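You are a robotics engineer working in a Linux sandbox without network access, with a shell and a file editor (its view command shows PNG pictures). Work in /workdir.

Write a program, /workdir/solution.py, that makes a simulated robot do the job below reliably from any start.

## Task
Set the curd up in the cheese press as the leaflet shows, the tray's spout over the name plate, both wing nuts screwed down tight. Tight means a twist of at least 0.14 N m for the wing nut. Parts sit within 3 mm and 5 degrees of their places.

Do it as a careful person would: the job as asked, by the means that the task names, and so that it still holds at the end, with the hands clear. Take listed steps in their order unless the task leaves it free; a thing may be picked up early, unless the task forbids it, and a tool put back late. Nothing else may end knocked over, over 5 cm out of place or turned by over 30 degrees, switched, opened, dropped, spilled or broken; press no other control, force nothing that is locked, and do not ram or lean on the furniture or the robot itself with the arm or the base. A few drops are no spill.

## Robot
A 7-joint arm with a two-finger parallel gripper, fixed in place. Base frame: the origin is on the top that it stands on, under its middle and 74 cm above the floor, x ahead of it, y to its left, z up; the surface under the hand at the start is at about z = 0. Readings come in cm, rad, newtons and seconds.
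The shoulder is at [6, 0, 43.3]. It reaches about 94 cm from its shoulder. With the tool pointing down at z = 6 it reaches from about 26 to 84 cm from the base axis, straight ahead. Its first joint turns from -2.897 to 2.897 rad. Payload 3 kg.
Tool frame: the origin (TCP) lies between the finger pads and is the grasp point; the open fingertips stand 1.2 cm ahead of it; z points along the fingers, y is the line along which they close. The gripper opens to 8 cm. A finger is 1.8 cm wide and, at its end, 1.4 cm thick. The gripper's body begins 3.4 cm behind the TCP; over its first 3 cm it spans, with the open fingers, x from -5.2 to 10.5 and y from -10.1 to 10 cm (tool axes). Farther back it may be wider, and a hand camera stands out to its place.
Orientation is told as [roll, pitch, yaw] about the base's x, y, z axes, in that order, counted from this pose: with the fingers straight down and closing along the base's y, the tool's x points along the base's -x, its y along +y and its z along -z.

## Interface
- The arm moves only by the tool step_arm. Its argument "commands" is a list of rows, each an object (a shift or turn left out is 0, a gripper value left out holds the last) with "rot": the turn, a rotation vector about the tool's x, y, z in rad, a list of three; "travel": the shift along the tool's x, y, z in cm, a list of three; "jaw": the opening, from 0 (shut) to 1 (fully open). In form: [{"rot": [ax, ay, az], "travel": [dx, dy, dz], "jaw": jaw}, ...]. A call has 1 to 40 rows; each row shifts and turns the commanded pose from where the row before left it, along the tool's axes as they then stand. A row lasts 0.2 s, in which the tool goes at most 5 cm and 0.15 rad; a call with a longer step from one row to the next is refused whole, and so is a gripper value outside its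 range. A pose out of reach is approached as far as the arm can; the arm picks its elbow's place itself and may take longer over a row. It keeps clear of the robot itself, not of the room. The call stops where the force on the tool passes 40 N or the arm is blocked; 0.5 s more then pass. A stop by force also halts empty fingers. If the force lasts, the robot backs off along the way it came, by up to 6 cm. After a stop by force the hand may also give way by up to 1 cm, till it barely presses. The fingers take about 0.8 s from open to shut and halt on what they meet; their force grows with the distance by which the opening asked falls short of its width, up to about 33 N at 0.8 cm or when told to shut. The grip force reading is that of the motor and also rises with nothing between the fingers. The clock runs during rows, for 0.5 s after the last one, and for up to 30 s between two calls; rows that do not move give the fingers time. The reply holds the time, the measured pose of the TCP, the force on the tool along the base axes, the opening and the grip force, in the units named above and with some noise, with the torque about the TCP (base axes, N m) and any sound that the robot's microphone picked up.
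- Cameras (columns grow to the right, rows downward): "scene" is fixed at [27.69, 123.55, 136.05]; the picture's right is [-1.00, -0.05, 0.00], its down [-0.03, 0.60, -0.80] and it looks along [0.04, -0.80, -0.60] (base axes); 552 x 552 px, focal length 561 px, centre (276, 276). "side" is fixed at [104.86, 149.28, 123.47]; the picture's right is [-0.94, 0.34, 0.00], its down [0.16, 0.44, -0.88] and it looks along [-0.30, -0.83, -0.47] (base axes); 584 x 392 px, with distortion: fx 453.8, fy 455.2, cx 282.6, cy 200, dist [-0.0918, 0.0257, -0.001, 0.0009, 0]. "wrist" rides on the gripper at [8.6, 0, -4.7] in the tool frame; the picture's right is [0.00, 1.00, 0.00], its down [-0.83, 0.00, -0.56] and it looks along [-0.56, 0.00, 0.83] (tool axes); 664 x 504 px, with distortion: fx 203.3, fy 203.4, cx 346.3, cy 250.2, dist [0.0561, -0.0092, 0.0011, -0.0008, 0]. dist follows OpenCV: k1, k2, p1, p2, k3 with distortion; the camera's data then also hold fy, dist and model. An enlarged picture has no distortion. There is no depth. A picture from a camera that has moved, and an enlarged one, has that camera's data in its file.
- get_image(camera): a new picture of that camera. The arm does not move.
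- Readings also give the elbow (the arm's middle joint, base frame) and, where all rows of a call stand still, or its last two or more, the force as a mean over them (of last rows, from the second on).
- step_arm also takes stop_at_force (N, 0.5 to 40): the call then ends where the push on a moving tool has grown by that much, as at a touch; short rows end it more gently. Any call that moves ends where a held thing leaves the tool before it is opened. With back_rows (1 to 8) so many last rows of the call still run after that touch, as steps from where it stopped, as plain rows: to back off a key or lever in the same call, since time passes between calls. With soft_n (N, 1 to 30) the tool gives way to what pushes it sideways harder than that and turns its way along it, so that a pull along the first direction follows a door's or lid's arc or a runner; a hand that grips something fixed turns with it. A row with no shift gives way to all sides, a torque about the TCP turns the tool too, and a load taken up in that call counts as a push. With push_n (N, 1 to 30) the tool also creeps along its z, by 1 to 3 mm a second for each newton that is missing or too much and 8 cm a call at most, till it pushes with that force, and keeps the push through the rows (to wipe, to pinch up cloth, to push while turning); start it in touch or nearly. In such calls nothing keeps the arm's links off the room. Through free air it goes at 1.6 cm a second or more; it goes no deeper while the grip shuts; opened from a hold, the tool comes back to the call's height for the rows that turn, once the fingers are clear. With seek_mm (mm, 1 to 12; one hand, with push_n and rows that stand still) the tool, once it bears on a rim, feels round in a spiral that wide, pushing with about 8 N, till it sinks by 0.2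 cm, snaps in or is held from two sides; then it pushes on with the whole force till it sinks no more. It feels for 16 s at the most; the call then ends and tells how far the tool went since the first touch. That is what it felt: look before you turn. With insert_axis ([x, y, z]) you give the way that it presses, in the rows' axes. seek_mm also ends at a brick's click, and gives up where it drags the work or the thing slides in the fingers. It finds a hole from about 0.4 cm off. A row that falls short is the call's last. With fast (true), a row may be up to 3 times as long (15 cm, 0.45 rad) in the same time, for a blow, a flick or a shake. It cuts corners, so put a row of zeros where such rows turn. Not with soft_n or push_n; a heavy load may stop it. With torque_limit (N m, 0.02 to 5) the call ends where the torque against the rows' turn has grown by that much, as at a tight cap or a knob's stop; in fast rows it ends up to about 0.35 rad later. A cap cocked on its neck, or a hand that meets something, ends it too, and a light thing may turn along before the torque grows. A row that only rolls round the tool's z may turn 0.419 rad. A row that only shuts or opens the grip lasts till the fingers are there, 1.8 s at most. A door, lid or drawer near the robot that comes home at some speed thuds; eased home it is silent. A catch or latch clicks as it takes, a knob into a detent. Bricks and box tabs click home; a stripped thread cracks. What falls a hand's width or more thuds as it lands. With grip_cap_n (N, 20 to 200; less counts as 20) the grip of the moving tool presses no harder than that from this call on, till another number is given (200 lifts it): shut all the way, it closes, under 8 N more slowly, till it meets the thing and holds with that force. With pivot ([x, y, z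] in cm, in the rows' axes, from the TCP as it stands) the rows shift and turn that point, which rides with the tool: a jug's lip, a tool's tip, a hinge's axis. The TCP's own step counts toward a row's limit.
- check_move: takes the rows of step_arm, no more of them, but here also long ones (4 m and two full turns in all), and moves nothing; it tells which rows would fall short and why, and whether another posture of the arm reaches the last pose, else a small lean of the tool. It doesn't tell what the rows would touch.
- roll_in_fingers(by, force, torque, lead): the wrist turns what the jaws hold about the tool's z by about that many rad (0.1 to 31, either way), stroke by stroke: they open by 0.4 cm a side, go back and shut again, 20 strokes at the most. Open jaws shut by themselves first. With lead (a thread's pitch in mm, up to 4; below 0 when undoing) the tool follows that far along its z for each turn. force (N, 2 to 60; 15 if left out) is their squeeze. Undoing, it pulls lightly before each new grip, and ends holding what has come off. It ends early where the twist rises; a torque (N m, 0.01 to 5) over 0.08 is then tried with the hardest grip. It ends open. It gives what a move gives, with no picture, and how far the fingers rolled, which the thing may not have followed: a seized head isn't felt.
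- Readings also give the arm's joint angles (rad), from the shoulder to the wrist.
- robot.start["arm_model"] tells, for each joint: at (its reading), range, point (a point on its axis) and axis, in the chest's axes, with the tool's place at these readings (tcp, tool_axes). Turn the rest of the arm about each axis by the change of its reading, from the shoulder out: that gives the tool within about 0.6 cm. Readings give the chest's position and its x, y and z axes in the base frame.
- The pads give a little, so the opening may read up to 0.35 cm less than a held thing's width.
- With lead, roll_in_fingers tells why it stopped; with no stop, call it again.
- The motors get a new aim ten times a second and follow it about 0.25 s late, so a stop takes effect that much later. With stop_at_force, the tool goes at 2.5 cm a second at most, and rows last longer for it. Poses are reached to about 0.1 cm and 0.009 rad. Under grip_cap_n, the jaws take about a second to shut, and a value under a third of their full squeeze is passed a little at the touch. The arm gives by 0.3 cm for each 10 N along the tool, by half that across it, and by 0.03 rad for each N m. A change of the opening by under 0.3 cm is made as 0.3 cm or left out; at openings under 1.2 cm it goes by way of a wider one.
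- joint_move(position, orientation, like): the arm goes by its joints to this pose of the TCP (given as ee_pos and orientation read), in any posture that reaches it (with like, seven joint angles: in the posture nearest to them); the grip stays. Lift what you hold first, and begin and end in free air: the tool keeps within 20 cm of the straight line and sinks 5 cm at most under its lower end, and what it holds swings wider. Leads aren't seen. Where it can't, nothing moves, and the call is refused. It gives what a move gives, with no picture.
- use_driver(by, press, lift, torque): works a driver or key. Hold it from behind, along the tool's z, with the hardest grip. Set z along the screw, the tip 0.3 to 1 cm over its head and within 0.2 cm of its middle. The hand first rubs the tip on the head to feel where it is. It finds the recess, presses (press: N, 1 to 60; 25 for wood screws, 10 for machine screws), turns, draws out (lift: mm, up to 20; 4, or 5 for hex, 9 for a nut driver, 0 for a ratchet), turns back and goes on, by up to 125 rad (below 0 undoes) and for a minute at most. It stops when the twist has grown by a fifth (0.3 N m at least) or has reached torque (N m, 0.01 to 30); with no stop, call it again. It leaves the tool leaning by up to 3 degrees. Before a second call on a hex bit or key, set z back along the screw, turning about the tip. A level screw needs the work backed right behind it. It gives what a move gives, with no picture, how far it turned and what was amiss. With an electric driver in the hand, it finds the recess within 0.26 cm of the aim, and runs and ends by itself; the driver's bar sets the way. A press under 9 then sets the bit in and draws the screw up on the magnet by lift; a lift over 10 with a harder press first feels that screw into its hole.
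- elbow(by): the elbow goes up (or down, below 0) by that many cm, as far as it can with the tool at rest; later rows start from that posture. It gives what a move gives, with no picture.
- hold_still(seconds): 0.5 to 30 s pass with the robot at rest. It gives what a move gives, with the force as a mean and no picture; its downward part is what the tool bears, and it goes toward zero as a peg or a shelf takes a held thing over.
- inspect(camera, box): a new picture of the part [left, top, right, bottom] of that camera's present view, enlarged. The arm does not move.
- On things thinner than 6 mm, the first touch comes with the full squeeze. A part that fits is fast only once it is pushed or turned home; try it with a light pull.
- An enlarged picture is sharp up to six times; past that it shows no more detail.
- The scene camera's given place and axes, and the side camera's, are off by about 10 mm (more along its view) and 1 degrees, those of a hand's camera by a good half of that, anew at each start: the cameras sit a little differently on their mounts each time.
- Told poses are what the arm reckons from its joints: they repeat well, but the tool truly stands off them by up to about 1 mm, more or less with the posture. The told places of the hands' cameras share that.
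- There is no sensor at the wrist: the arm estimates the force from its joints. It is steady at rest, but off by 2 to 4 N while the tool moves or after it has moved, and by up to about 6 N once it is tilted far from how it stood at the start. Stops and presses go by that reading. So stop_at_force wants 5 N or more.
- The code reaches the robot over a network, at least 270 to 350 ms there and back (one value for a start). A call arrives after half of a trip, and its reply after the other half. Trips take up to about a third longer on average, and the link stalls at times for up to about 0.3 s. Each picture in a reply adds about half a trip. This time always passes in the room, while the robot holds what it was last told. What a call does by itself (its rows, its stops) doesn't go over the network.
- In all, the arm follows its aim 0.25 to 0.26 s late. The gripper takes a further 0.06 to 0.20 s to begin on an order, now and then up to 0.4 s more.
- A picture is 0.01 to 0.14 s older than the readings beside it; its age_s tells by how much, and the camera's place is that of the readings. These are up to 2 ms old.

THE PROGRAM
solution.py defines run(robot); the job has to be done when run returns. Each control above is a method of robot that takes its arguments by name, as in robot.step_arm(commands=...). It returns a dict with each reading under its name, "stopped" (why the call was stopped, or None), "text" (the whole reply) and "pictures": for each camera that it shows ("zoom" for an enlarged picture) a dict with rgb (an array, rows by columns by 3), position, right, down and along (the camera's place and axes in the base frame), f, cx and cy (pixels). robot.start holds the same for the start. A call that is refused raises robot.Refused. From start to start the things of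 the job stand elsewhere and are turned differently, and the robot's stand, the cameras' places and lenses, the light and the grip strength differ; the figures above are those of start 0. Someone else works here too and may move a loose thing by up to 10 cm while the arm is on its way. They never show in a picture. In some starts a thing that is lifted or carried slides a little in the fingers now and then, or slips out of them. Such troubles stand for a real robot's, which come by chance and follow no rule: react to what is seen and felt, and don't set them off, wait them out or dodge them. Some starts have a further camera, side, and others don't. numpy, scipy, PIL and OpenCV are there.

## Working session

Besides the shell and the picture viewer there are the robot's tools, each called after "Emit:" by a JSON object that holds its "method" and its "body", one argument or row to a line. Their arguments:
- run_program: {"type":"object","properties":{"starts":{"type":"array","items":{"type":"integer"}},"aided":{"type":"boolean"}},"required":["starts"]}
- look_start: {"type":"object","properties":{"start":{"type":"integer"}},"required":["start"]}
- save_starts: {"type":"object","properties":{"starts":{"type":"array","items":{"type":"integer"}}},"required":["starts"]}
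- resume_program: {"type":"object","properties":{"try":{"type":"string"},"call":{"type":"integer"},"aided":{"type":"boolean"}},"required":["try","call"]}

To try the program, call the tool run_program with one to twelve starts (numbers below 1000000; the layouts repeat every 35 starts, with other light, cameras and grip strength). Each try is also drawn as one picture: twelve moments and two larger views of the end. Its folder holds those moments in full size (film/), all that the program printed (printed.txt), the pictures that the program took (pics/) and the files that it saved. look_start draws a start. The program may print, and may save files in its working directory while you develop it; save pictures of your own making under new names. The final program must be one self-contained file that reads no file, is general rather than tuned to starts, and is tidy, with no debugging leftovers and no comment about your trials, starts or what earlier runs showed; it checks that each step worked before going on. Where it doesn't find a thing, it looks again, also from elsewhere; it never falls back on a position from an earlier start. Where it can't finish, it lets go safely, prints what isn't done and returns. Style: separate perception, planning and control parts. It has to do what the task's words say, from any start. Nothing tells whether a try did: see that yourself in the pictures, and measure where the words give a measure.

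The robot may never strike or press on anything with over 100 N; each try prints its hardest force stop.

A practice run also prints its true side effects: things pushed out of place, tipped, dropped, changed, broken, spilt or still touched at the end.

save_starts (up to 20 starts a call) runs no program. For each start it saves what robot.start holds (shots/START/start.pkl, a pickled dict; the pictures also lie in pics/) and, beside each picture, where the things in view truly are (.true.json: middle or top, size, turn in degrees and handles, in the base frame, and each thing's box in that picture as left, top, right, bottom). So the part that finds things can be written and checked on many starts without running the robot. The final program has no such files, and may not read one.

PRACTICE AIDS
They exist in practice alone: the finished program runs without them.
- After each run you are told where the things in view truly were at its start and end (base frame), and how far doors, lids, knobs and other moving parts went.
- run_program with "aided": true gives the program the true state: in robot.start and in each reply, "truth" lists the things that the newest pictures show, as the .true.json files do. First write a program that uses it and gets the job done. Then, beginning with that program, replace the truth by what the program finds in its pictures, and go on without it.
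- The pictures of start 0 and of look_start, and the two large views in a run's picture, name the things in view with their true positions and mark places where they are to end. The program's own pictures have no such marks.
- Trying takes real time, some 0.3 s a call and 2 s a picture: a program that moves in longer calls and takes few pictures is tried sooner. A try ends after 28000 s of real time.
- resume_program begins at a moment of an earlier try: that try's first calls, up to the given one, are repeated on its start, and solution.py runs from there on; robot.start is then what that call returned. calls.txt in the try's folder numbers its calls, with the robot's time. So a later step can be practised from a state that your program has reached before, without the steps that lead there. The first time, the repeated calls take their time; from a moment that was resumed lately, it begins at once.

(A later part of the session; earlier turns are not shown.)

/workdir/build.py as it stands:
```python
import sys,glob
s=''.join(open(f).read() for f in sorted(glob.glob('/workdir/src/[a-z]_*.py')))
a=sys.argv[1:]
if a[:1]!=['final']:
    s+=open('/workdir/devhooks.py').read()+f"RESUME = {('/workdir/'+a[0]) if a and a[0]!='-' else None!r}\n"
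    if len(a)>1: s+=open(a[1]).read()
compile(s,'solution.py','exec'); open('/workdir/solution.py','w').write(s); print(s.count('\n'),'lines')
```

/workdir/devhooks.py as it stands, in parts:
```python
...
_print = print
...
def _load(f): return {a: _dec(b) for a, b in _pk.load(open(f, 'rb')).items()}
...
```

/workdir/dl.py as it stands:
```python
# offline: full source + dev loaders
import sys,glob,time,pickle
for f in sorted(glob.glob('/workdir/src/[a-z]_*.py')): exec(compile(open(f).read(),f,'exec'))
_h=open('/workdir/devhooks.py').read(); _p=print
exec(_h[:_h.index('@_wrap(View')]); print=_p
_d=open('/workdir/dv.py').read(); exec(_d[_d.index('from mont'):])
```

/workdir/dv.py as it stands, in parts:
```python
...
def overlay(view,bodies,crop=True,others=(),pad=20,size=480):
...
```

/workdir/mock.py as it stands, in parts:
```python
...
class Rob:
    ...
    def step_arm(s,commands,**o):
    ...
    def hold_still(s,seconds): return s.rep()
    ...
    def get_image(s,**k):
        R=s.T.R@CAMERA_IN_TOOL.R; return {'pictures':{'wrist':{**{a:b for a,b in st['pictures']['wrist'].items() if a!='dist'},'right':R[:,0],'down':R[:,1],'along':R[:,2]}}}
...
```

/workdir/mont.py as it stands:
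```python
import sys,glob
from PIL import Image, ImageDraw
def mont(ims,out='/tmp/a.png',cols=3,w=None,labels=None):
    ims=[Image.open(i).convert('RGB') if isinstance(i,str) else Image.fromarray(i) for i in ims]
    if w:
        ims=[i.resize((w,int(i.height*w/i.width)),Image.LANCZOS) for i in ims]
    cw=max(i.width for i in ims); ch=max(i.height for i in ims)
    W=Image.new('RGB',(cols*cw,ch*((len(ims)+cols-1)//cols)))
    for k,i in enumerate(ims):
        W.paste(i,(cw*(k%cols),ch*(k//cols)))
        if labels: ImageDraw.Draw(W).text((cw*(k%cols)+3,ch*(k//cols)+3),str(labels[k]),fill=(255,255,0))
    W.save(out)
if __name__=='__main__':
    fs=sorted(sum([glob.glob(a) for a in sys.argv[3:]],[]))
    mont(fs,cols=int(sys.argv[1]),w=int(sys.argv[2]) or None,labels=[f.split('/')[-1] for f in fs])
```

Emit:
{"method": "run_program", "body": {
  "starts": [35,36,37,38,40,41,42,44]
}}

```text
start 35: the program ran to its end; ended at 495 s after 187 calls; force stops 0; side effects: none; picture: runs/018_start35/film.png
truly, at the start (base frame, cm): whey tray middle [68.8, 11.1, 2.3], turned -135.0 degrees; drained curd middle [76.2, 19.5, 3.6], turned -150.0 degrees; cheese mould middle [50.8, 20.9, 4.5], turned 159.0 degrees; follower disc middle [58.8, 37.9, 2.5], turned -91.0 degrees; pressure block middle [59.8, -13.0, 1.4], turned -163.0 degrees; press crossbar middle [37.5, 12.7, 1.9], turned -82.0 degrees; press spring middle [43.4, -12.7, 2.6], turned -99.0 degrees; thick washer middle [38.5, -11.0, 2.3], turned -135.0 degrees; press spring middle [44.0, -22.1, 2.6], turned -79.0 degrees; thick washer middle [33.6, -15.9, 2.3], turned -135.0 degrees; wing nut middle [22.3, -17.3, 2.1], turned 25.0 degrees; wing nut middle [25.5, -10.6, 2.3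], turned -135.0 degrees; yellow t-shirt middle [57.5, -28.5, 3.2], its own corners (two of the hem, then the upper outer ends) [[53.0, -24.4, 0.2], [57.2, -27.8, 0.1], [52.8, -38.0, 0.1], [59.4, -19.4, 0.1]], the middle of its top edge [62.7, -35.0, 0.3], 19% lying open; folded green t-shirt middle [33.6, -50.6, 3.1], turned 46.0 degrees; folded blue t-shirt middle [32.6, -50.2, 1.0], turned 44.0 degrees; cheese press bed middle [49.9, 1.8, 9.7], turned -135.0 degrees
truly, at the end (base frame, cm): whey tray middle [68.8, 11.1, 2.3], turned -135.0 degrees; drained curd middle [76.2, 19.5, 3.6], turned -150.0 degrees; cheese mould middle [50.8, 20.9, 4.5], turned 159.0 degrees; follower disc middle [58.8, 37.9, 2.5], turned -91.0 degrees; pressure block middle [59.8, -13.0, 1.4], turned -163.0 degrees; press crossbar middle [37.5, 12.7, 1.9], turned -82.0 degrees; press spring middle [43.4, -12.7, 2.6], turned -99.0 degrees; thick washer middle [38.5, -11.0, 2.3], turned -135.0 degrees; press spring middle [44.0, -22.1, 2.6], turned -79.0 degrees; thick washer middle [33.6, -15.9, 2.3], turned -135.0 degrees; wing nut middle [22.3, -17.3, 2.1], turned 25.0 degrees; wing nut middle [25.5, -10.6, 2.3], turned -135.0 degrees; cheese press bed middle [49.9, 1.8, 9.7], turned -135.0 degrees; grey dairy board middle [48.4, 3.2, 1.3], turned -135.0 degrees

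start 36: the program ran to its end; ended at 753 s after 341 calls; force stops 0; side effects: none; picture: runs/018_start36/film.png
truly, at the start (base frame, cm): whey tray middle [72.3, 21.7, 2.3], turned -135.0 degrees; drained curd middle [78.6, 30.5, 3.6], turned -142.0 degrees; cheese mould middle [58.7, 32.5, 4.5], turned -135.0 degrees; follower disc middle [68.4, 49.7, 2.2], turned -72.0 degrees; pressure block middle [42.6, -15.1, 2.6], turned 154.0 degrees; press crossbar middle [46.1, 32.0, 1.8], turned -59.0 degrees; press spring middle [46.2, -1.4, 2.6], turned 14.0 degrees; thick washer middle [42.1, -0.3, 2.3], turned -135.0 degrees; press spring middle [34.9, 0.0, 2.6], turned 98.0 degrees; thick washer middle [37.1, -5.3, 2.3], turned -135.0 degrees; wing nut middle [29.6, 15.5, 1.2], turned 163.0 degrees; wing nut middle [26.5, -3.6, 2.1], turned -156.0 degrees; cheese press bed middle [53.4, 12.4, 9.7], turned -135.0 degrees; grey dairy board middle [52.0, 13.8, 1.3], turned -135.0 degrees
truly, at the end (base frame, cm): whey tray middle [52.2, 13.4, 4.8], turned -133.0 degrees; drained curd middle [53.3, 12.7, 6.5], turned -111.0 degrees; cheese mould middle [53.1, 12.5, 7.4], turned 4.0 degrees; follower disc middle [53.1, 12.5, 10.5], turned 95.0 degrees; pressure block middle [53.1, 12.4, 11.3], turned -61.0 degrees; press crossbar middle [53.2, 12.7, 17.3], turned -132.0 degrees; press spring middle [46.2, -1.4, 2.6], turned 14.0 degrees; thick washer middle [42.1, -0.4, 2.3], turned -135.0 degrees; press spring middle [34.9, 0.0, 2.6], turned 98.0 degrees; thick washer middle [37.1, -5.3, 2.3], turned -135.0 degrees; wing nut middle [29.6, 15.5, 1.2], turned 163.0 degrees; wing nut middle [26.7, -3.5, 2.0], turned -156.0 degrees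; cheese press bed middle [53.1, 12.6, 9.7], turned -133.0 degrees; grey dairy board middle [52.0, 13.8, 1.3], turned -135.0 degrees; yellow t-shirt middle [61.0, -17.9, 3.2], its own corners (two of the hem, then the upper outer ends) [[56.5, -13.8, 0.2], [60.7, -17.2, 0.1], [56.3, -27.4, 0.1], [63.0, -8.8, 0.1]], the middle of its top edge [66.3, -24.4, 0.3], 19% lying open

start 37: the program ran to its end; ended at 1429 s after 658 calls; force stops 0; side effects: none; picture: runs/018_start37/film.png
truly, at the start (base frame, cm): whey tray middle [68.8, 11.1, 2.3], turned -135.0 degrees; drained curd middle [71.2, 25.4, 3.6], turned -125.0 degrees; cheese mould middle [57.8, 18.0, 4.5], turned -24.0 degrees; follower disc middle [50.7, 33.7, 1.6], turned -121.0 degrees; pressure block middle [46.2, -26.6, 1.8], turned 58.0 degrees; press crossbar middle [36.6, 12.7, 1.9], turned 25.0 degrees; press spring middle [48.5, -12.7, 2.6], turned 145.0 degrees; thick washer middle [38.5, -11.0, 2.3], turned -135.0 degrees; press spring middle [58.5, -2.2, 2.6], turned 144.0 degrees; thick washer middle [33.6, -15.9, 2.3], turned -135.0 degrees; wing nut middle [27.8, -11.8, 2.1], turned 32.0 degrees; wing nut middle [21.1, -16.8, 2.1], turned -127.0 degrees; cheese press bed middle [49.9, 1.8, 9.7], turned -135.0 degrees; grey dairy board middle [48.4, 3.2, 1.3], turned -135.0 degrees; yellow t-shirt middle [57.5, -28.5, 3.2], its own corners (two of the hem, then the upper outer ends) [[53.0, -24.4, 0.2], [57.2, -27.8, 0.1], [52.8, -38.0, 0.1], [59.4, -19.4, 0.1]], the middle of its top edge [62.7, -35.0, 0.3], 19% lying open
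truly, at the end (base frame, cm): whey tray middle [49.0, 2.6, 4.8], turned -135.0 degrees; drained curd middle [49.9, 1.7, 6.5], turned 162.0 degrees; cheese mould middle [49.9, 1.8, 7.4], turned 114.0 degrees; follower disc middle [49.8, 1.8, 10.5], turned -101.0 degrees; pressure block middle [49.7, 1.9, 11.3], turned -63.0 degrees; press crossbar middle [49.8, 1.7, 13.4], turned 45.0 degrees; press spring middle [55.8, 7.7, 15.5], turned 168.0 degrees; thick washer middle [43.8, -4.2, 17.1], turned 134.0 degrees; press spring middle [43.9, -4.3, 15.5], turned 151.0 degrees; thick washer middle [55.9, 7.8, 17.1], turned -132.0 degrees; wing nut middle [43.8, -4.2, 18.5], turned -66.0 degrees; wing nut middle [55.9, 7.8, 18.5], turned 145.0 degrees; cheese press bed middle [49.9, 1.8, 9.7], turned -135.0 degrees; grey dairy board middle [48.4, 3.2, 1.3], turned -135.0 degrees; cheese press leaflet middle [87.4, -2.5, 13.3], turned -135.0 degrees

start 38: the program ran to its end; ended at 1466 s after 664 calls; force stops 0; side effects: cp curd broken; picture: runs/018_start38/film.png
truly, at the start (base frame, cm): whey tray middle [30.8, 66.5, 2.3], turned -90.0 degrees; drained curd middle [25.6, 77.1, 3.6], turned 42.0 degrees; cheese mould middle [6.6, 62.8, 4.5], turned 90.0 degrees; follower disc middle [3.2, 72.8, 2.2], turned 53.0 degrees; pressure block middle [35.4, 15.8, 2.6], turned -19.0 degrees; press crossbar middle [7.2, 44.5, 1.9], turned 100.0 degrees; press spring middle [35.4, 49.1, 2.6], turned -40.0 degrees; thick washer middle [25.0, 29.5, 2.3], turned -90.0 degrees; press spring middle [28.6, 31.5, 2.6], turned -147.0 degrees; thick washer middle [25.0, 22.5, 2.3], turned -90.0 degrees; wing nut middle [18.0, 61.4, 2.1], turned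 -147.0 degrees; wing nut middle [17.1, 21.7, 2.1], turned -166.0 degrees
truly, at the end (base frame, cm): whey tray middle [22.9, 46.5, 4.8], turned -90.0 degrees; drained curd middle [24.0, 46.3, 6.5], turned -124.0 degrees; cheese mould middle [24.1, 46.5, 7.4], turned -139.0 degrees; follower disc middle [24.2, 46.6, 10.5], turned 84.0 degrees; pressure block middle [24.3, 46.6, 11.3], turned -25.0 degrees; press crossbar middle [24.0, 46.5, 13.4], turned -90.0 degrees; press spring middle [24.1, 55.0, 15.5], turned 53.0 degrees; thick washer middle [24.0, 54.9, 17.1], turned -94.0 degrees; press spring middle [24.0, 38.0, 15.5], turned -68.0 degrees; thick washer middle [24.0, 38.0, 17.1], turned 23.0 degrees; wing nut middle [18.2, 64.4, 2.0], turned 22.0 degrees; wing nut middle [16.8, 22.1, 2.0], turned -116.0 degrees; cheese press bed middle [24.0, 46.5, 9.7], turned -90.0 degrees; grey dairy board middle [22.0, 46.5, 1.3], turned -90.0 degrees; yellow t-shirt middle [50.8, 30.5, 3.2], its own corners (two of the hem, then the upper outer ends) [[44.7, 30.2, 0.2], [50.1, 30.7, 0.1], [54.2, 20.4, 0.1], [45.8, 38.3, 0.1]], the middle of its top edge [59.1, 29.6, 0.3], 19% lying open; cheese press leaflet middle [50.9, 64.5, 13.3], turned -89.0 degrees

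start 40: the program ran to its end; ended at 1105 s after 580 calls; force stops 0; side effects: none; picture: runs/018_start40/film.png
truly, at the start (base frame, cm): whey tray middle [30.8, 66.5, 2.3], turned -90.0 degrees; drained curd middle [24.1, 76.7, 3.6], turned -76.0 degrees; cheese mould middle [16.9, 64.2, 4.5], turned -117.0 degrees; follower disc middle [5.4, 71.5, 2.7], turned -139.0 degrees; pressure block middle [42.3, 13.7, 1.4], turned 48.0 degrees; press crossbar middle [7.9, 42.4, 1.9], turned -77.0 degrees; press spring middle [34.2, 41.6, 2.6], turned 122.0 degrees; thick washer middle [25.0, 29.5, 2.3], turned -90.0 degrees; press spring middle [21.7, 30.1, 2.6], turned 84.0 degrees; thick washer middle [25.0, 22.5, 2.3], turned -90.0 degrees; wing nut middle [30.9, 21.2, 2.1], turned 169.0 degrees; wing nut middle [15.5, 20.5, 2.3], turned -90.0 degrees; cheese press bed middle [24.0, 46.5, 9.7], turned -90.0 degrees; grey dairy board middle [22.0, 46.5, 1.3], turned -90.0 degrees; yellow t-shirt middle [50.8, 30.5, 3.2], its own corners (two of the hem, then the upper outer ends) [[44.7, 30.2, 0.2], [50.1, 30.7, 0.1], [54.2, 20.4, 0.1], [45.8, 38.3, 0.1]], the middle of its top edge [59.1, 29.6, 0.3], 19% lying open
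truly, at the end (base frame, cm): whey tray middle [22.9, 46.5, 4.8], turned -90.0 degrees; drained curd middle [24.1, 46.5, 6.5], turned -105.0 degrees; cheese mould middle [24.0, 46.5, 7.4], turned 50.0 degrees; follower disc middle [24.2, 46.4, 10.5], turned -81.0 degrees; pressure block middle [24.2, 46.4, 11.3], turned -54.0 degrees; press crossbar middle [23.9, 46.4, 13.4], turned -90.0 degrees; press spring middle [24.0, 55.1, 15.5], turned -153.0 degrees; thick washer middle [24.0, 55.0, 17.1], turned -102.0 degrees; press spring middle [24.0, 37.9, 15.5], turned -36.0 degrees; thick washer middle [25.0, 22.5, 2.3], turned -90.0 degrees; wing nut middle [30.7, 21.2, 2.0], turned 169.0 degrees; wing nut middle [15.5, 20.5, 2.3], turned -90.0 degrees; cheese press bed middle [24.0, 46.5, 9.7], turned -90.0 degrees; grey dairy board middle [22.0, 46.5, 1.3], turned -90.0 degrees; yellow t-shirt middle [50.8, 30.5, 3.2], its own corners (two of the hem, then the upper outer ends) [[44.7, 30.2, 0.2], [50.1, 30.7, 0.1], [54.2, 20.4, 0.1], [45.8, 38.3, 0.1]], the middle of its top edge [59.1, 29.6, 0.3], 19% lying open; cheese press leaflet middle [50.9, 67.9, 13.3], turned -92.0 degrees

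start 41: the program ran to its end; ended at 669 s after 268 calls; force stops 0; side effects: cp curd broken; picture: runs/018_start41/film.png
truly, at the start (base frame, cm): whey tray middle [40.8, 61.5, 2.3], turned -90.0 degrees; drained curd middle [28.1, 74.9, 3.6], turned -171.0 degrees; cheese mould middle [21.1, 58.6, 4.5], turned -78.0 degrees; follower disc middle [12.7, 70.0, 1.6], turned 108.0 degrees; pressure block middle [45.5, 16.2, 2.6], turned -68.0 degrees; press crossbar middle [19.5, 38.4, 1.9], turned -117.0 degrees; press spring middle [44.1, 33.9, 2.6], turned 124.0 degrees; thick washer middle [35.0, 24.5, 2.3], turned -90.0 degrees; press spring middle [47.6, 26.0, 2.6], turned -173.0 degrees; thick washer middle [35.0, 17.5, 2.3], turned -90.0 degrees; wing nut middle [33.4, 12.8, 2.0], turned 36.0 degrees; wing nut middle [25.7, 17.3, 2.0], turned 97.0 degrees; cheese press bed middle [34.0, 41.5, 9.7], turned -90.0 degrees; grey dairy board middle [32.0, 41.5, 1.3], turned -90.0 degrees; yellow t-shirt middle [60.8, 25.5, 3.2], its own corners (two of the hem, then the upper outer ends) [[54.7, 25.2, 0.2], [60.1, 25.7, 0.1], [64.2, 15.4, 0.1], [55.8, 33.3, 0.1]], the middle of its top edge [69.1, 24.6, 0.3], 19% lying open
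truly, at the end (base frame, cm): whey tray middle [32.8, 41.6, 4.8], turned -90.0 degrees; drained curd middle [28.3, 74.9, 3.6], turned -166.0 degrees; cheese mould middle [21.1, 58.6, 4.5], turned -78.0 degrees; follower disc middle [12.7, 70.0, 1.6], turned 108.0 degrees; pressure block middle [45.5, 16.2, 2.6], turned -68.0 degrees; press crossbar middle [19.5, 38.4, 1.9], turned -117.0 degrees; press spring middle [44.1, 33.9, 2.6], turned 124.0 degrees; thick washer middle [35.0, 24.5, 2.3], turned -90.0 degrees; press spring middle [47.6, 26.0, 2.6], turned -173.0 degrees; thick washer middle [35.0, 17.5, 2.3], turned -90.0 degrees; wing nut middle [33.4, 12.8, 2.0], turned 36.0 degrees; wing nut middle [25.7, 17.3, 2.0], turned 97.0 degrees; cheese press leaflet middle [62.4, 67.0, 13.3], turned -86.0 degrees

start 42: the program ran to its end; ended at 693 s after 278 calls; force stops 0; side effects: cp curd broken; picture: runs/018_start42/film.png
truly, at the start (base frame, cm): whey tray middle [75.9, 18.2, 2.3], turned -135.0 degrees; drained curd middle [79.5, 33.3, 3.6], turned 34.0 degrees; cheese mould middle [57.2, 31.3, 4.5], turned -24.0 degrees; follower disc middle [72.0, 46.2, 1.6], turned -122.0 degrees; pressure block middle [40.8, -21.1, 2.6], turned 142.0 degrees; press crossbar middle [47.4, 18.4, 1.9], turned -135.0 degrees; press spring middle [70.6, 5.3, 2.6], turned -102.0 degrees; thick washer middle [45.6, -3.9, 2.3], turned -135.0 degrees; press spring middle [61.8, -8.5, 0.8], turned 41.0 degrees; thick washer middle [40.7, -8.8, 2.3], turned -135.0 degrees; wing nut middle [42.6, 20.1, 2.1], turned -129.0 degrees; wing nut middle [30.1, -6.3, 2.1], turned 50.0 degrees; cheese press bed middle [56.9, 8.8, 9.7], turned -135.0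 degrees; grey dairy board middle [55.5, 10.3, 1.3], turned -135.0 degrees
truly, at the end (base frame, cm): whey tray middle [56.0, 9.7, 4.8], turned -135.0 degrees; drained curd middle [73.9, 25.9, 3.6], turned 144.0 degrees; cheese mould middle [57.2, 31.3, 4.5], turned -24.0 degrees; follower disc middle [72.0, 46.2, 1.6], turned -122.0 degrees; pressure block middle [40.8, -21.1, 2.6], turned 142.0 degrees; press crossbar middle [47.4, 18.4, 1.9], turned -135.0 degrees; press spring middle [70.6, 5.3, 2.6], turned -102.0 degrees; thick washer middle [45.6, -3.9, 2.3], turned -135.0 degrees; press spring middle [61.8, -8.5, 0.8], turned 41.0 degrees; thick washer middle [40.7, -8.8, 2.3], turned -135.0 degrees; wing nut middle [42.8, 20.3, 2.0], turned -128.0 degrees; wing nut middle [30.3, -6.1, 2.0], turned 50.0 degrees; cheese press leaflet middle [91.0, 4.2, 13.3], turned -131.0 degrees; cheese press bed middle [56.9, 8.8, 9.7], turned -135.0 degrees; grey dairy board middle [55.5, 10.3, 1.3], turned -135.0 degrees

start 44: the program ran to its end; ended at 1287 s after 639 calls; force stops 0; side effects: none; picture: runs/018_start44/film.png
truly, at the start (base frame, cm): whey tray middle [72.3, 14.7, 2.3], turned -135.0 degrees; drained curd middle [76.9, 29.8, 3.6], turned -148.0 degrees; cheese mould middle [58.1, 26.7, 4.5], turned 55.0 degrees; follower disc middle [61.9, 43.2, 2.2], turned 88.0 degrees; pressure block middle [46.7, -19.7, 2.6], turned -7.0 degrees; press crossbar middle [42.0, 20.9, 1.4], turned -134.0 degrees; press spring middle [46.0, -9.3, 2.6], turned -41.0 degrees; thick washer middle [42.1, -7.4, 2.3], turned -135.0 degrees; press spring middle [40.2, -4.0, 2.6], turned 176.0 degrees; thick washer middle [37.1,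 -12.4, 2.3], turned -135.0 degrees; wing nut middle [42.0, 14.9, 2.1], turned 44.0 degrees; wing nut middle [29.0, -7.1, 2.3], turned -135.0 degrees; cheese press bed middle [53.4, 5.3, 9.7], turned -135.0 degrees; grey dairy board middle [52.0, 6.7, 1.3], turned -135.0 degrees
truly, at the end (base frame, cm): whey tray middle [52.6, 6.1, 4.8], turned -135.0 degrees; drained curd middle [53.6, 5.3, 6.5], turned 89.0 degrees; cheese mould middle [53.5, 5.3, 7.4], turned 70.0 degrees; follower disc middle [53.4, 5.4, 10.5], turned 64.0 degrees; pressure block middle [53.4, 5.4, 11.3], turned -140.0 degrees; press crossbar middle [53.5, 5.3, 13.4], turned 45.0 degrees; press spring middle [59.5, 11.3, 15.5], turned 37.0 degrees; press spring middle [47.5, -0.8, 15.5], turned 146.0 degrees; wing nut middle [59.5, 11.2, 18.7], turned 170.0 degrees; wing nut middle [29.1, -7.1, 2.3], turned -135.0 degrees; cheese press bed middle [53.5, 5.2, 9.7], turned -135.0 degrees; grey dairy board middle [52.1, 6.6, 1.3], turned -135.0 degrees; yellow t-shirt middle [61.0, -25.0, 3.2], its own corners (two of the hem, then the upper outer ends) [[56.5, -20.9, 0.2], [60.7, -24.3, 0.1], [56.3, -34.5, 0.1], [63.0, -15.9, 0.1]], the middle of its top edge [66.3, -31.5, 0.3], 19% lying open; folded green t-shirt middle [37.1, -47.0, 3.1], turned 46.0 degrees; folded blue t-shirt middle [36.1, -46.6, 1.0], turned 44.0 degrees
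```

```bash
cd /workdir; cat > lg.sh <<'E'
#!/bin/bash
# lg.sh run [from] [to] : compact log
awk -v a=${2:-0} -v b=${3:-99999} '{split($1,x,/[\[|]/); if (x[2]>=a && x[2]<=b) print}' runs/$1/log.txt | sed 's/  */ /g; s/\[ /[/g; s/|[0-9]*\]/]/' | cut -c1-${W:-150}
E
chmod +x lg.sh; ./lg.sh 018_start35 0 75; echo; ./lg.sh 018_start41 40 110
```

```text
[20] SURVEY ['tra[-15. -13.]', 'cur[-31. 6.]', 'mou[-35. 19.]', 'fol[-32. -19.]', 'blo[3. 18.]', 'cro[1. -16.]', 'spr[21. 13.]', 'spr[15. 6.]', 'was[2
[24] press [49.78 1.75 0.04] -134.92 0.68
[24] STEP tray 0 cpu 22
[26] Setback with the tray: the tray is not where it was noted
[32] press [49.82 1.74 0.07] -134.92 0.67
[44] SURVEY ['tra[-15. -13.]', 'cur[-31. 6.]', 'mou[-9. 19.]', 'fol[-32. -19.]', 'blo[4. 17.]', 'cro[1. -16.]', 'spr[21. 13.]', 'spr[15. 6.]', 'was[17
[46] Setback with the tray: the tray is not where it was noted
[52] press [49.82 1.74 0.04] -135.07 0.66
[64] SURVEY ['cur[-31. 6.]', 'mou[-14. -13.]', 'fol[-32. -19.]', 'blo[3. 17.]', 'cro[1. -17.]', 'spr[21. 13.]', 'spr[15. 6.]', 'was[24. 1.]', 'was[17.
[64] Setback with the tray: none is in sight
[70] press [49.81 1.72 -0. ] -135.03 0.7

[40] hand 0.77 d [0. 0.01 -0. ] rot [-0.1 -0.2 0.1] w 0.27
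[40] seat shift [0.01 0.03 0. ]
[46] lower True [-0.04 0.01 -0.03] drop 0.0 F [-2.1 -2.2 -0.5]
[52] seat check tray: 0.80 off [-0.01 0.01 -0.11] tilt 0.3 ok
[52] STEP curd 0 cpu 24
[56] exam curd at [-33.38 -5.9 3.53] axis [-0. 0. 1.] [0.83, 0.85]
[56] plan seat=True 0.1+0.7 tilt 15>15 lean 0 grip [-0.08 0. 3.29] w 5.8 cpu 1
[64] STOP row 4: the held thing left the tool [28.22, 74.89, 4.33] [-1.7, -0.7, 0.1]
[66] STOP row 2: the held thing left the tool [28.23, 74.86, 4.4] [-1.0, 0.3, -0.4]
[67] STOP row 2: the held thing left the tool [28.24, 74.88, 4.46] [-1.6, 1.2, -0.3]
[68] STOP row 2: the held thing left the tool [28.27, 74.89, 4.5] [-1.7, 1.0, 0.5]
[70] close True 5.8 4.22 4.2
[71] STOP row 1: the held thing left the tool [28.29, 74.87, 4.53] [-2.5, -0.1, -1.2]
[73] Setback with the curd: the curd was not lifted
[79] press [34.05 41.56 0.01] -90.19 0.67
[91] SURVEY ['cur[-33. -6.]', 'mou[-17. -13.]', 'fol[-28. -21.]', 'blo[25. 12.]', 'cro[3. -14.]', 'spr[8. 10.]', 'spr[15. 14.]', 'was[24. 1.]', 'was[1
[97] Setback with the curd: the curd is not where it was noted
[103] press [34.07 41.54 -0. ] -90.13 0.7
```

```bash
cd /workdir; for s in 35 36 37 38 40 41 42 44; do echo "== $s"; ./lg.sh 018_start$s | grep -v "press \[\|SURVEY" | grep -A400 "STEP curd" | grep -B400 -m1 "STEP mould\|END" | grep "STOP\|close\|Setback\|check\|hand" | head -14; done; python3 - <<'E'
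exec(open('dl.py').read())
d=_load('runs/018_start35/exam_26.pkl'); ims=[overlay(v,[d['part']],size=400) for v in d['views'][-2:]]
d=_load('runs/018_start41/exam_97.pkl'); ims+=[overlay(v,[d['part']],size=400) for v in d['views'][-2:]]
mont(ims,cols=4)
E
```

```text
== 35
== 36
[59] STOP row 4: the held thing left the tool [78.51, 30.61, 4.4] [1.8, -1.9, 0.8]
[61] close True 5.8 4.93 6.2
[64] hand 0.38 d [0.01 0.01 -0.02] rot [-0.2 0.3 0.1] w 4.93
[66] hand 0.32 d [0.04 -0.01 -0.01] rot [0.1 0.2 -0. ] w 4.93
[78] seat check curd: 0.65 off [0.1 0.12 -0. ] tilt 0.3 ok
== 37
[65] STOP row 4: the held thing left the tool [71.27, 25.43, 4.54] [2.1, -0.3, 2.2]
[67] close True 5.8 4.93 4.9
[70] hand 0.28 d [0.08 0. 0.74] rot [-0.4 -26.2 -0.1] w 4.91
[72] hand 0.25 d [0.05 0. 0.76] rot [-0.6 -25.4 -0.1] w 4.91
[78] STOP row 8: F [49.93, 1.7, 7.5] [-0.5, 0.1, 3.3]
[85] seat check curd: 0.64 off [0.05 -0.01 -0.1 ] tilt 0.9 ok
== 38
[63] STOP row 4: the held thing left the tool [25.63, 77.12, 5.06] [-0.5, -1.6, 1.3]
[64] STOP row 2: the held thing left the tool [25.63, 77.09, 5.04] [-0.5, -2.0, 1.7]
[65] STOP row 2: the held thing left the tool [25.63, 77.11, 5.06] [0.2, -1.0, 2.1]
[66] STOP row 1: the held thing left the tool [25.65, 77.13, 5.14] [0.0, -0.6, 0.8]
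[67] close True 5.8 5.08 7.4
[69] Setback with the curd: the part has slipped from the fingers
[99] STOP row 4: the held thing left the tool [24.99, 76.51, 4.51] [-1.4, 0.3, 1.7]
[101] STOP row 2: the held thing left the tool [25.0, 76.51, 4.54] [-0.1, 0.4, 0.7]
[103] STOP row 2: the held thing left the tool [25.0, 76.5, 4.54] [-0.2, -0.6, 2.2]
[105] STOP row 2: the held thing left the tool [25.01, 76.49, 4.53] [0.2, 0.2, 1.6]
[106] close True 5.8 4.38 4.7
[109] hand 0.28 d [0.05 0.01 0.06] rot [0.1 0.6 -0. ] w 4.38
[112] hand 0.27 d [-0.01 0. 0.01] rot [0.4 0.4 -0.1] w 4.34
[113] STOP row 4: F [24.0, 46.27, 8.79] [0.7, -1.2, 0.6]
== 40
[64] STOP row 4: the held thing left the tool [23.91, 76.69, 4.56] [-0.5, -0.1, 2.2]
[66] close True 5.8 4.92 5.0
[69] hand 0.27 d [-0.3 0.01 0.4 ] rot [0.1 -3.7 0. ] w 4.92
[71] hand 0.27 d [-0.28 0.01 0.42] rot [0.3 -3.4 0.1] w 4.92
[72] STOP row 4: F [23.99, 46.63, 8.91] [0.4, -0.6, 0.4]
[74] hand 0.22 d [-0.06 -0.01 0.01] rot [-0.2 0.6 -0.1] w 4.92
[75] STOP row 4: F [24.0, 46.65, 8.97] [1.3, 0.4, -0.2]
[77] hand 0.26 d [-0.31 0.01 0.44] rot [-0. -2.8 -0. ] w 4.92
[78] STOP row 4: F [24.04, 46.59, 8.86] [2.2, -2.0, -0.7]
[80] hand 0.25 d [-0.29 0.02 0.43] rot [0.2 -3.2 0.1] w 4.92
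[81] STOP row 4: F [23.95, 46.69, 9.13] [1.1, 0.1, -1.0]
[83] hand 0.22 d [-0.05 -0.01 0.01] rot [-0.3 0.6 -0.1] w 4.92
[84] STOP row 4: F [23.88, 46.58, 9.05] [0.9, -1.2, -0.4]
[86] hand 0.27 d [-0.3 0.01 0.43] rot [0.1 -3. 0. ] w 4.92
== 41
[64] STOP row 4: the held thing left the tool [28.22, 74.89, 4.33] [-1.7, -0.7, 0.1]
[66] STOP row 2: the held thing left the tool [28.23, 74.86, 4.4] [-1.0, 0.3, -0.4]
[67] STOP row 2: the held thing left the tool [28.24, 74.88, 4.46] [-1.6, 1.2, -0.3]
[68] STOP row 2: the held thing left the tool [28.27, 74.89, 4.5] [-1.7, 1.0, 0.5]
[70] close True 5.8 4.22 4.2
[71] STOP row 1: the held thing left the tool [28.29, 74.87, 4.53] [-2.5, -0.1, -1.2]
[73] Setback with the curd: the curd was not lifted
[97] Setback with the curd: the curd is not where it was noted
[121] Setback with the curd: the curd is not where it was noted
[145] Setback with the curd: the curd is not where it was noted
[169] Setback with the curd: the curd is not where it was noted
[193] Setback with the curd: the curd is not where it was noted
[213] Setback with the curd: the curd is not where it was noted
[223] seat check curd: 0.03 off [0.09 -0.04 -0.03] tilt 0.5 ok
== 42
[65] STOP row 4: the held thing left the tool [79.49, 33.28, 4.54] [0.3, 3.3, 1.4]
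[67] STOP row 2: the held thing left the tool [79.49, 33.33, 4.57] [-1.0, 1.1, -0.7]
[69] STOP row 2: the held thing left the tool [79.51, 33.36, 4.58] [-0.3, 1.5, -1.4]
[71] close True 5.8 4.31 7.2
[74] hand 0.25 d [0.04 -0. 0.01] rot [0. -1.5 -0. ] w 4.29
[75] STOP row 38: the held thing left the tool [57.02, 8.8, 11.22] [-1.4, 0.2, 0.0]
[75] Setback with the curd: the hand was stopped on its way
[77] hand 0.35 d [0.12 -0. 0.68] rot [-0.3 9.9 0.1] w 4.28
[78] STOP row 3: F [74.02, 25.83, 6.67] [0.1, 2.5, -1.4]
[104] Setback with the curd: the curd is not where it was noted
[128] Setback with the curd: the curd is not where it was noted
[153] Setback with the curd: the curd is not where it was noted
[177] Setback with the curd: the curd is not where it was noted
[202] Setback with the curd: the curd is not where it was noted
== 44
[98] STOP row 4: the held thing left the tool [76.86, 29.83, 4.51] [-2.7, -1.9, 0.6]
[99] close True 5.8 5.12 3.6
[100] STOP row 3: the held thing left the tool [76.83, 29.79, 5.12] [-1.8, -1.4, -1.5]
[102] Setback with the curd: the curd was not lifted
[132] STOP row 4: the held thing left the tool [76.82, 29.76, 4.46] [-0.9, -0.4, 0.6]
[133] close True 5.8 5.1 4.2
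[136] hand 0.28 d [0. -0.01 0.04] rot [0.2 0.4 -0. ] w 5.1
[139] hand 0.34 d [-0.11 0.01 0.37] rot [-0.5 -13.9 -0.1] w 5.1
[141] hand 0.34 d [-0.03 0. 0.04] rot [-0.2 0.4 -0. ] w 5.1
[154] seat check curd: 0.83 off [0.13 0.05 -0.14] tilt 0.2 ok
```

View /tmp/a.png

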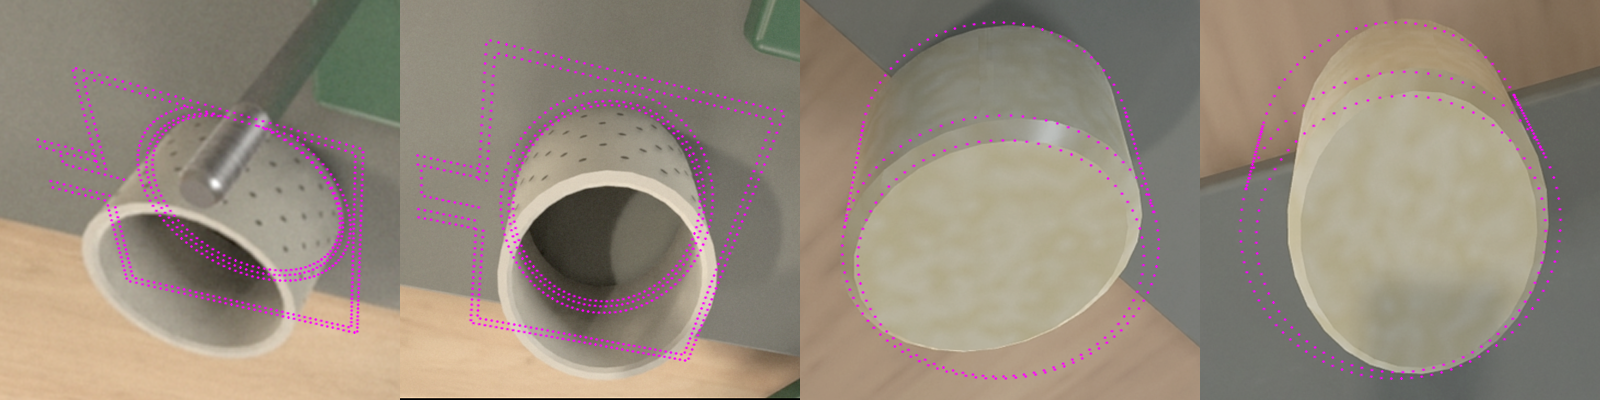

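```bash
cd /workdir; cat > x_c.py <<'E'
def run(robot):
    def go(w, n=3):
        o = f'{w}: '
        r = robot.step_arm(commands=[{'jaw': w / 8}])
        for k in range(n + 1):
            o += f"{r['width']}/{r['gripper_force']}{'!' if r.get('stopped') else ''}@{r['time'] % 100:.1f} "
            if k < n: r = robot.hold_still(seconds=0.5)
        _print(o)
    for w in PROTO:
        if w == 'see':
            r = robot.get_image(camera='wrist')
        else: go(w)
E
echo "PROTO=[6.2,5.9,5.6,5.3,5.0,'see',6.2,'see',5.9,5.6,5.3,5.0,4.7,'see',6.2,'see',5.9,5.6,5.3,5.0,4.7,6.5]" >> x_c.py; python3 build.py - x_c.py; sed -n 60,66p runs/018_start41/calls.txt
```

```text
2706 lines
60 129.2 s inspect
61 130.7 s step_arm
62 133.5 s step_arm
63 135.4 s step_arm
64 137.4 s step_arm
65 139.3 s step_arm
66 141.0 s step_arm
```

Emit:
{"method": "resume_program", "body": {
  "try": "018_start41",
  "call": 63
}}

```text
start 41: the program ran to its end; ended at 235 s after 76 calls; force stops 0; side effects: cp curd broken; picture: runs/019_start41/film.png
truly, at the start (base frame, cm): whey tray middle [40.8, 61.5, 2.3], turned -90.0 degrees; drained curd middle [28.1, 74.9, 3.6], turned -171.0 degrees; cheese mould middle [21.1, 58.6, 4.5], turned -78.0 degrees; follower disc middle [12.7, 70.0, 1.6], turned 108.0 degrees; pressure block middle [45.5, 16.2, 2.6], turned -68.0 degrees; press crossbar middle [19.5, 38.4, 1.9], turned -117.0 degrees; press spring middle [44.1, 33.9, 2.6], turned 124.0 degrees; thick washer middle [35.0, 24.5, 2.3], turned -90.0 degrees; press spring middle [47.6, 26.0, 2.6], turned -173.0 degrees; thick washer middle [35.0, 17.5, 2.3], turned -90.0 degrees; wing nut middle [33.4, 12.8, 2.0], turned 36.0 degrees; wing nut middle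 [25.7, 17.3, 2.0], turned 97.0 degrees; cheese press bed middle [34.0, 41.5, 9.7], turned -90.0 degrees; grey dairy board middle [32.0, 41.5, 1.3], turned -90.0 degrees; yellow t-shirt middle [60.8, 25.5, 3.2], its own corners (two of the hem, then the upper outer ends) [[54.7, 25.2, 0.2], [60.1, 25.7, 0.1], [64.2, 15.4, 0.1], [55.8, 33.3, 0.1]], the middle of its top edge [69.1, 24.6, 0.3], 19% lying open
truly, at the end (base frame, cm): whey tray middle [32.8, 41.6, 4.8], turned -90.0 degrees; drained curd middle [28.2, 74.9, 3.6], turned -166.0 degrees; cheese mould middle [21.1, 58.6, 4.5], turned -78.0 degrees; follower disc middle [12.7, 70.0, 1.6], turned 108.0 degrees; pressure block middle [45.5, 16.2, 2.6], turned -68.0 degrees; press crossbar middle [19.5, 38.4, 1.9], turned -117.0 degrees; press spring middle [44.1, 33.9, 2.6], turned 124.0 degrees; thick washer middle [35.0, 24.5, 2.3], turned -90.0 degrees; press spring middle [47.6, 26.0, 2.6], turned -173.0 degrees; thick washer middle [35.0, 17.5, 2.3], turned -90.0 degrees; wing nut middle [33.4, 12.8, 2.0], turned 36.0 degrees; wing nut middle [25.7, 17.3, 2.0], turned 97.0 degrees; grey dairy board middle [32.0, 41.5, 1.3], turned -90.0 degrees; cheese press bed middle [34.0, 41.5, 9.7], turned -90.0 degrees; cheese press leaflet middle [62.4, 67.0, 13.3], turned -86.0 degrees
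6.2: 6.23/0.0@36.6 6.23/0.1@37.9 6.23/0.0@39.2 6.23/0.0@40.5 
5.9: 5.93/0.1@42.2 5.93/0.2@43.5 5.93/0.1@44.8 5.93/0.0@46.1 
5.6: 5.51/1.4@47.7 5.51/1.7@49.0 5.51/1.7@50.3 5.51/1.6@51.7 
5.3: 5.28/2.6@52.9 5.28/2.8@54.2 5.28/3.1@55.4 5.28/2.5@56.7 
5.0: 5.02/0.1!@58.3 5.02/1.9@59.6 5.02/2.1@60.9 5.02/2.4@62.2 
6.2: 6.23/0.0@63.8 6.23/0.0@65.2 6.23/0.1@66.5 6.23/0.0@67.8 
5.9: 5.93/0.1@69.9 5.93/0.0@71.3 5.93/0.0@72.6 5.93/0.1@73.9 
5.6: 5.62/0.0@75.5 5.62/0.1@76.8 5.62/0.1@78.1 5.62/0.1@79.4 
5.3: 5.13/1.6@80.9 5.13/1.5@82.2 5.13/1.8@83.6 5.13/1.6@84.9 
5.0: 5.05/0.0!@86.5 5.05/0.3@87.9 4.98/1.0@89.2 5.02/2.2@90.5 
4.7: 4.18/14.2!@91.9 4.18/13.6@93.2 4.71/1.6@94.5 4.71/1.4@95.9 
6.2: 6.23/0.1@97.6 6.23/0.1@98.9 6.23/0.2@0.2 6.23/0.0@1.5 
5.9: 5.93/0.1@3.6 5.93/0.1@4.9 5.93/0.2@6.2 5.93/0.0@7.6 
5.6: 5.62/0.1@9.1 5.62/0.1@10.4 5.62/0.1@11.7 5.62/0.1@13.0 
5.3: 5.32/0.0@14.6 5.32/0.0@15.9 5.32/0.1@17.2 5.32/0.0@18.5 
5.0: 4.86/3.2@20.0 4.83/2.1@21.3 4.83/0.8@22.6 4.83/1.3@24.0 
4.7: 4.14/11.8!@25.4 4.71/2.1@26.7 4.71/2.2@28.0 4.71/1.5@29.3 
6.5: 6.54/0.1@30.6 6.54/0.0@31.9 6.54/0.1@33.2 6.54/0.0@34.5
```

```bash
cd /workdir; cat runs/019_start41/printed.txt; python3 mont.py 4 400 $(ls runs/019_start41/pics/*wrist.png | tail -4)
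```

```text
6.2: 6.23/0.0@36.6 6.23/0.1@37.9 6.23/0.0@39.2 6.23/0.0@40.5 
5.9: 5.93/0.1@42.2 5.93/0.2@43.5 5.93/0.1@44.8 5.93/0.0@46.1 
5.6: 5.51/1.4@47.7 5.51/1.7@49.0 5.51/1.7@50.3 5.51/1.6@51.7 
5.3: 5.28/2.6@52.9 5.28/2.8@54.2 5.28/3.1@55.4 5.28/2.5@56.7 
5.0: 5.02/0.1!@58.3 5.02/1.9@59.6 5.02/2.1@60.9 5.02/2.4@62.2 
6.2: 6.23/0.0@63.8 6.23/0.0@65.2 6.23/0.1@66.5 6.23/0.0@67.8 
5.9: 5.93/0.1@69.9 5.93/0.0@71.3 5.93/0.0@72.6 5.93/0.1@73.9 
5.6: 5.62/0.0@75.5 5.62/0.1@76.8 5.62/0.1@78.1 5.62/0.1@79.4 
5.3: 5.13/1.6@80.9 5.13/1.5@82.2 5.13/1.8@83.6 5.13/1.6@84.9 
5.0: 5.05/0.0!@86.5 5.05/0.3@87.9 4.98/1.0@89.2 5.02/2.2@90.5 
4.7: 4.18/14.2!@91.9 4.18/13.6@93.2 4.71/1.6@94.5 4.71/1.4@95.9 
6.2: 6.23/0.1@97.6 6.23/0.1@98.9 6.23/0.2@0.2 6.23/0.0@1.5 
5.9: 5.93/0.1@3.6 5.93/0.1@4.9 5.93/0.2@6.2 5.93/0.0@7.6 
5.6: 5.62/0.1@9.1 5.62/0.1@10.4 5.62/0.1@11.7 5.62/0.1@13.0 
5.3: 5.32/0.0@14.6 5.32/0.0@15.9 5.32/0.1@17.2 5.32/0.0@18.5 
5.0: 4.86/3.2@20.0 4.83/2.1@21.3 4.83/0.8@22.6 4.83/1.3@24.0 
4.7: 4.14/11.8!@25.4 4.71/2.1@26.7 4.71/2.2@28.0 4.71/1.5@29.3 
6.5: 6.54/0.1@30.6 6.54/0.0@31.9 6.54/0.1@33.2 6.54/0.0@34.5 
```

```bash
cd /workdir; python3 mont.py 4 420 runs/018_start36/ov_006[46]*hand* runs/018_start37/ov_007[02]*hand* runs/018_start40/ov_00{69,71}*hand* runs/018_start42/ov_007[47]*hand* runs/018_start44/ov_013[69]*hand* runs/018_start38/ov_01{09,12}*hand*; ./lg.sh 018_start40 86 135 | head -40; ./lg.sh 018_start44 139 155
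```

```text
[86] hand 0.27 d [-0.3 0.01 0.43] rot [0.1 -3. 0. ] w 4.92
[86] seat shift [-0.01 -0.06 0. ]
[87] STOP row 4: F [24.07, 46.71, 8.84] [2.4, -2.2, -0.2]
[87] lower False [0. 0.01 1.39] drop 0.0 F [2.4 -2.2 -0.2]
[89] hand 0.26 d [-0.27 0. 0.41] rot [0.2 -3.4 0.1] w 4.92
[89] seat shift [-0.03 0.06 0. ]
[95] STOP row 4: F [24.19, 46.53, 8.24] [0.2, 0.3, -1.0]
[96] STOP row 7: F [24.27, 46.46, 7.77] [0.0, -2.0, -0.8]
[96] lower True [0.12 0.06 0.32] drop 0.0 F [0. -2. -0.8]
[102] seat check curd: 0.67 off [0.3 -0.01 -0.07] tilt 0.5 BAD
[102] plan seat=True 0.3+0.1 tilt 1>0 lean 0 grip [0. 0. 3.9] w 5.8 cpu 0
[110] STOP row 4: the held thing left the tool [24.27, 46.55, 8.07] [-0.4, -0.5, 1.7]
[112] close True 5.8 4.92 4.3
[115] hand 0.32 d [0.12 0.01 0.32] rot [0.1 -23.8 0. ] w 4.92
[115] Setback with the curd: the curd cannot be seated as it sits in the fingers
[117] hand 0.35 d [-0.02 -0.01 -0.01] rot [-0.1 0.9 -0. ] w 4.92
[119] STOP row 6: F [11.68, 51.23, 5.79] [0.1, -0.5, -0.1]
[127] press [24.06 46.55 0.07] -89.54 0.66
[139] hand 0.34 d [-0.11 0.01 0.37] rot [-0.5 -13.9 -0.1] w 5.1
[139] seat shift [0.04 -0.05 0. ]
[141] hand 0.34 d [-0.03 0. 0.04] rot [-0.2 0.4 -0. ] w 5.1
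[141] seat shift [0.01 -0.04 0. ]
[147] lower True [-0.01 0.07 0.02] drop 0.0 F [-1.1 -2.1 -0.2]
[154] seat check curd: 0.83 off [0.13 0.05 -0.14] tilt 0.2 ok
[154] STEP mould 0 cpu 58
```

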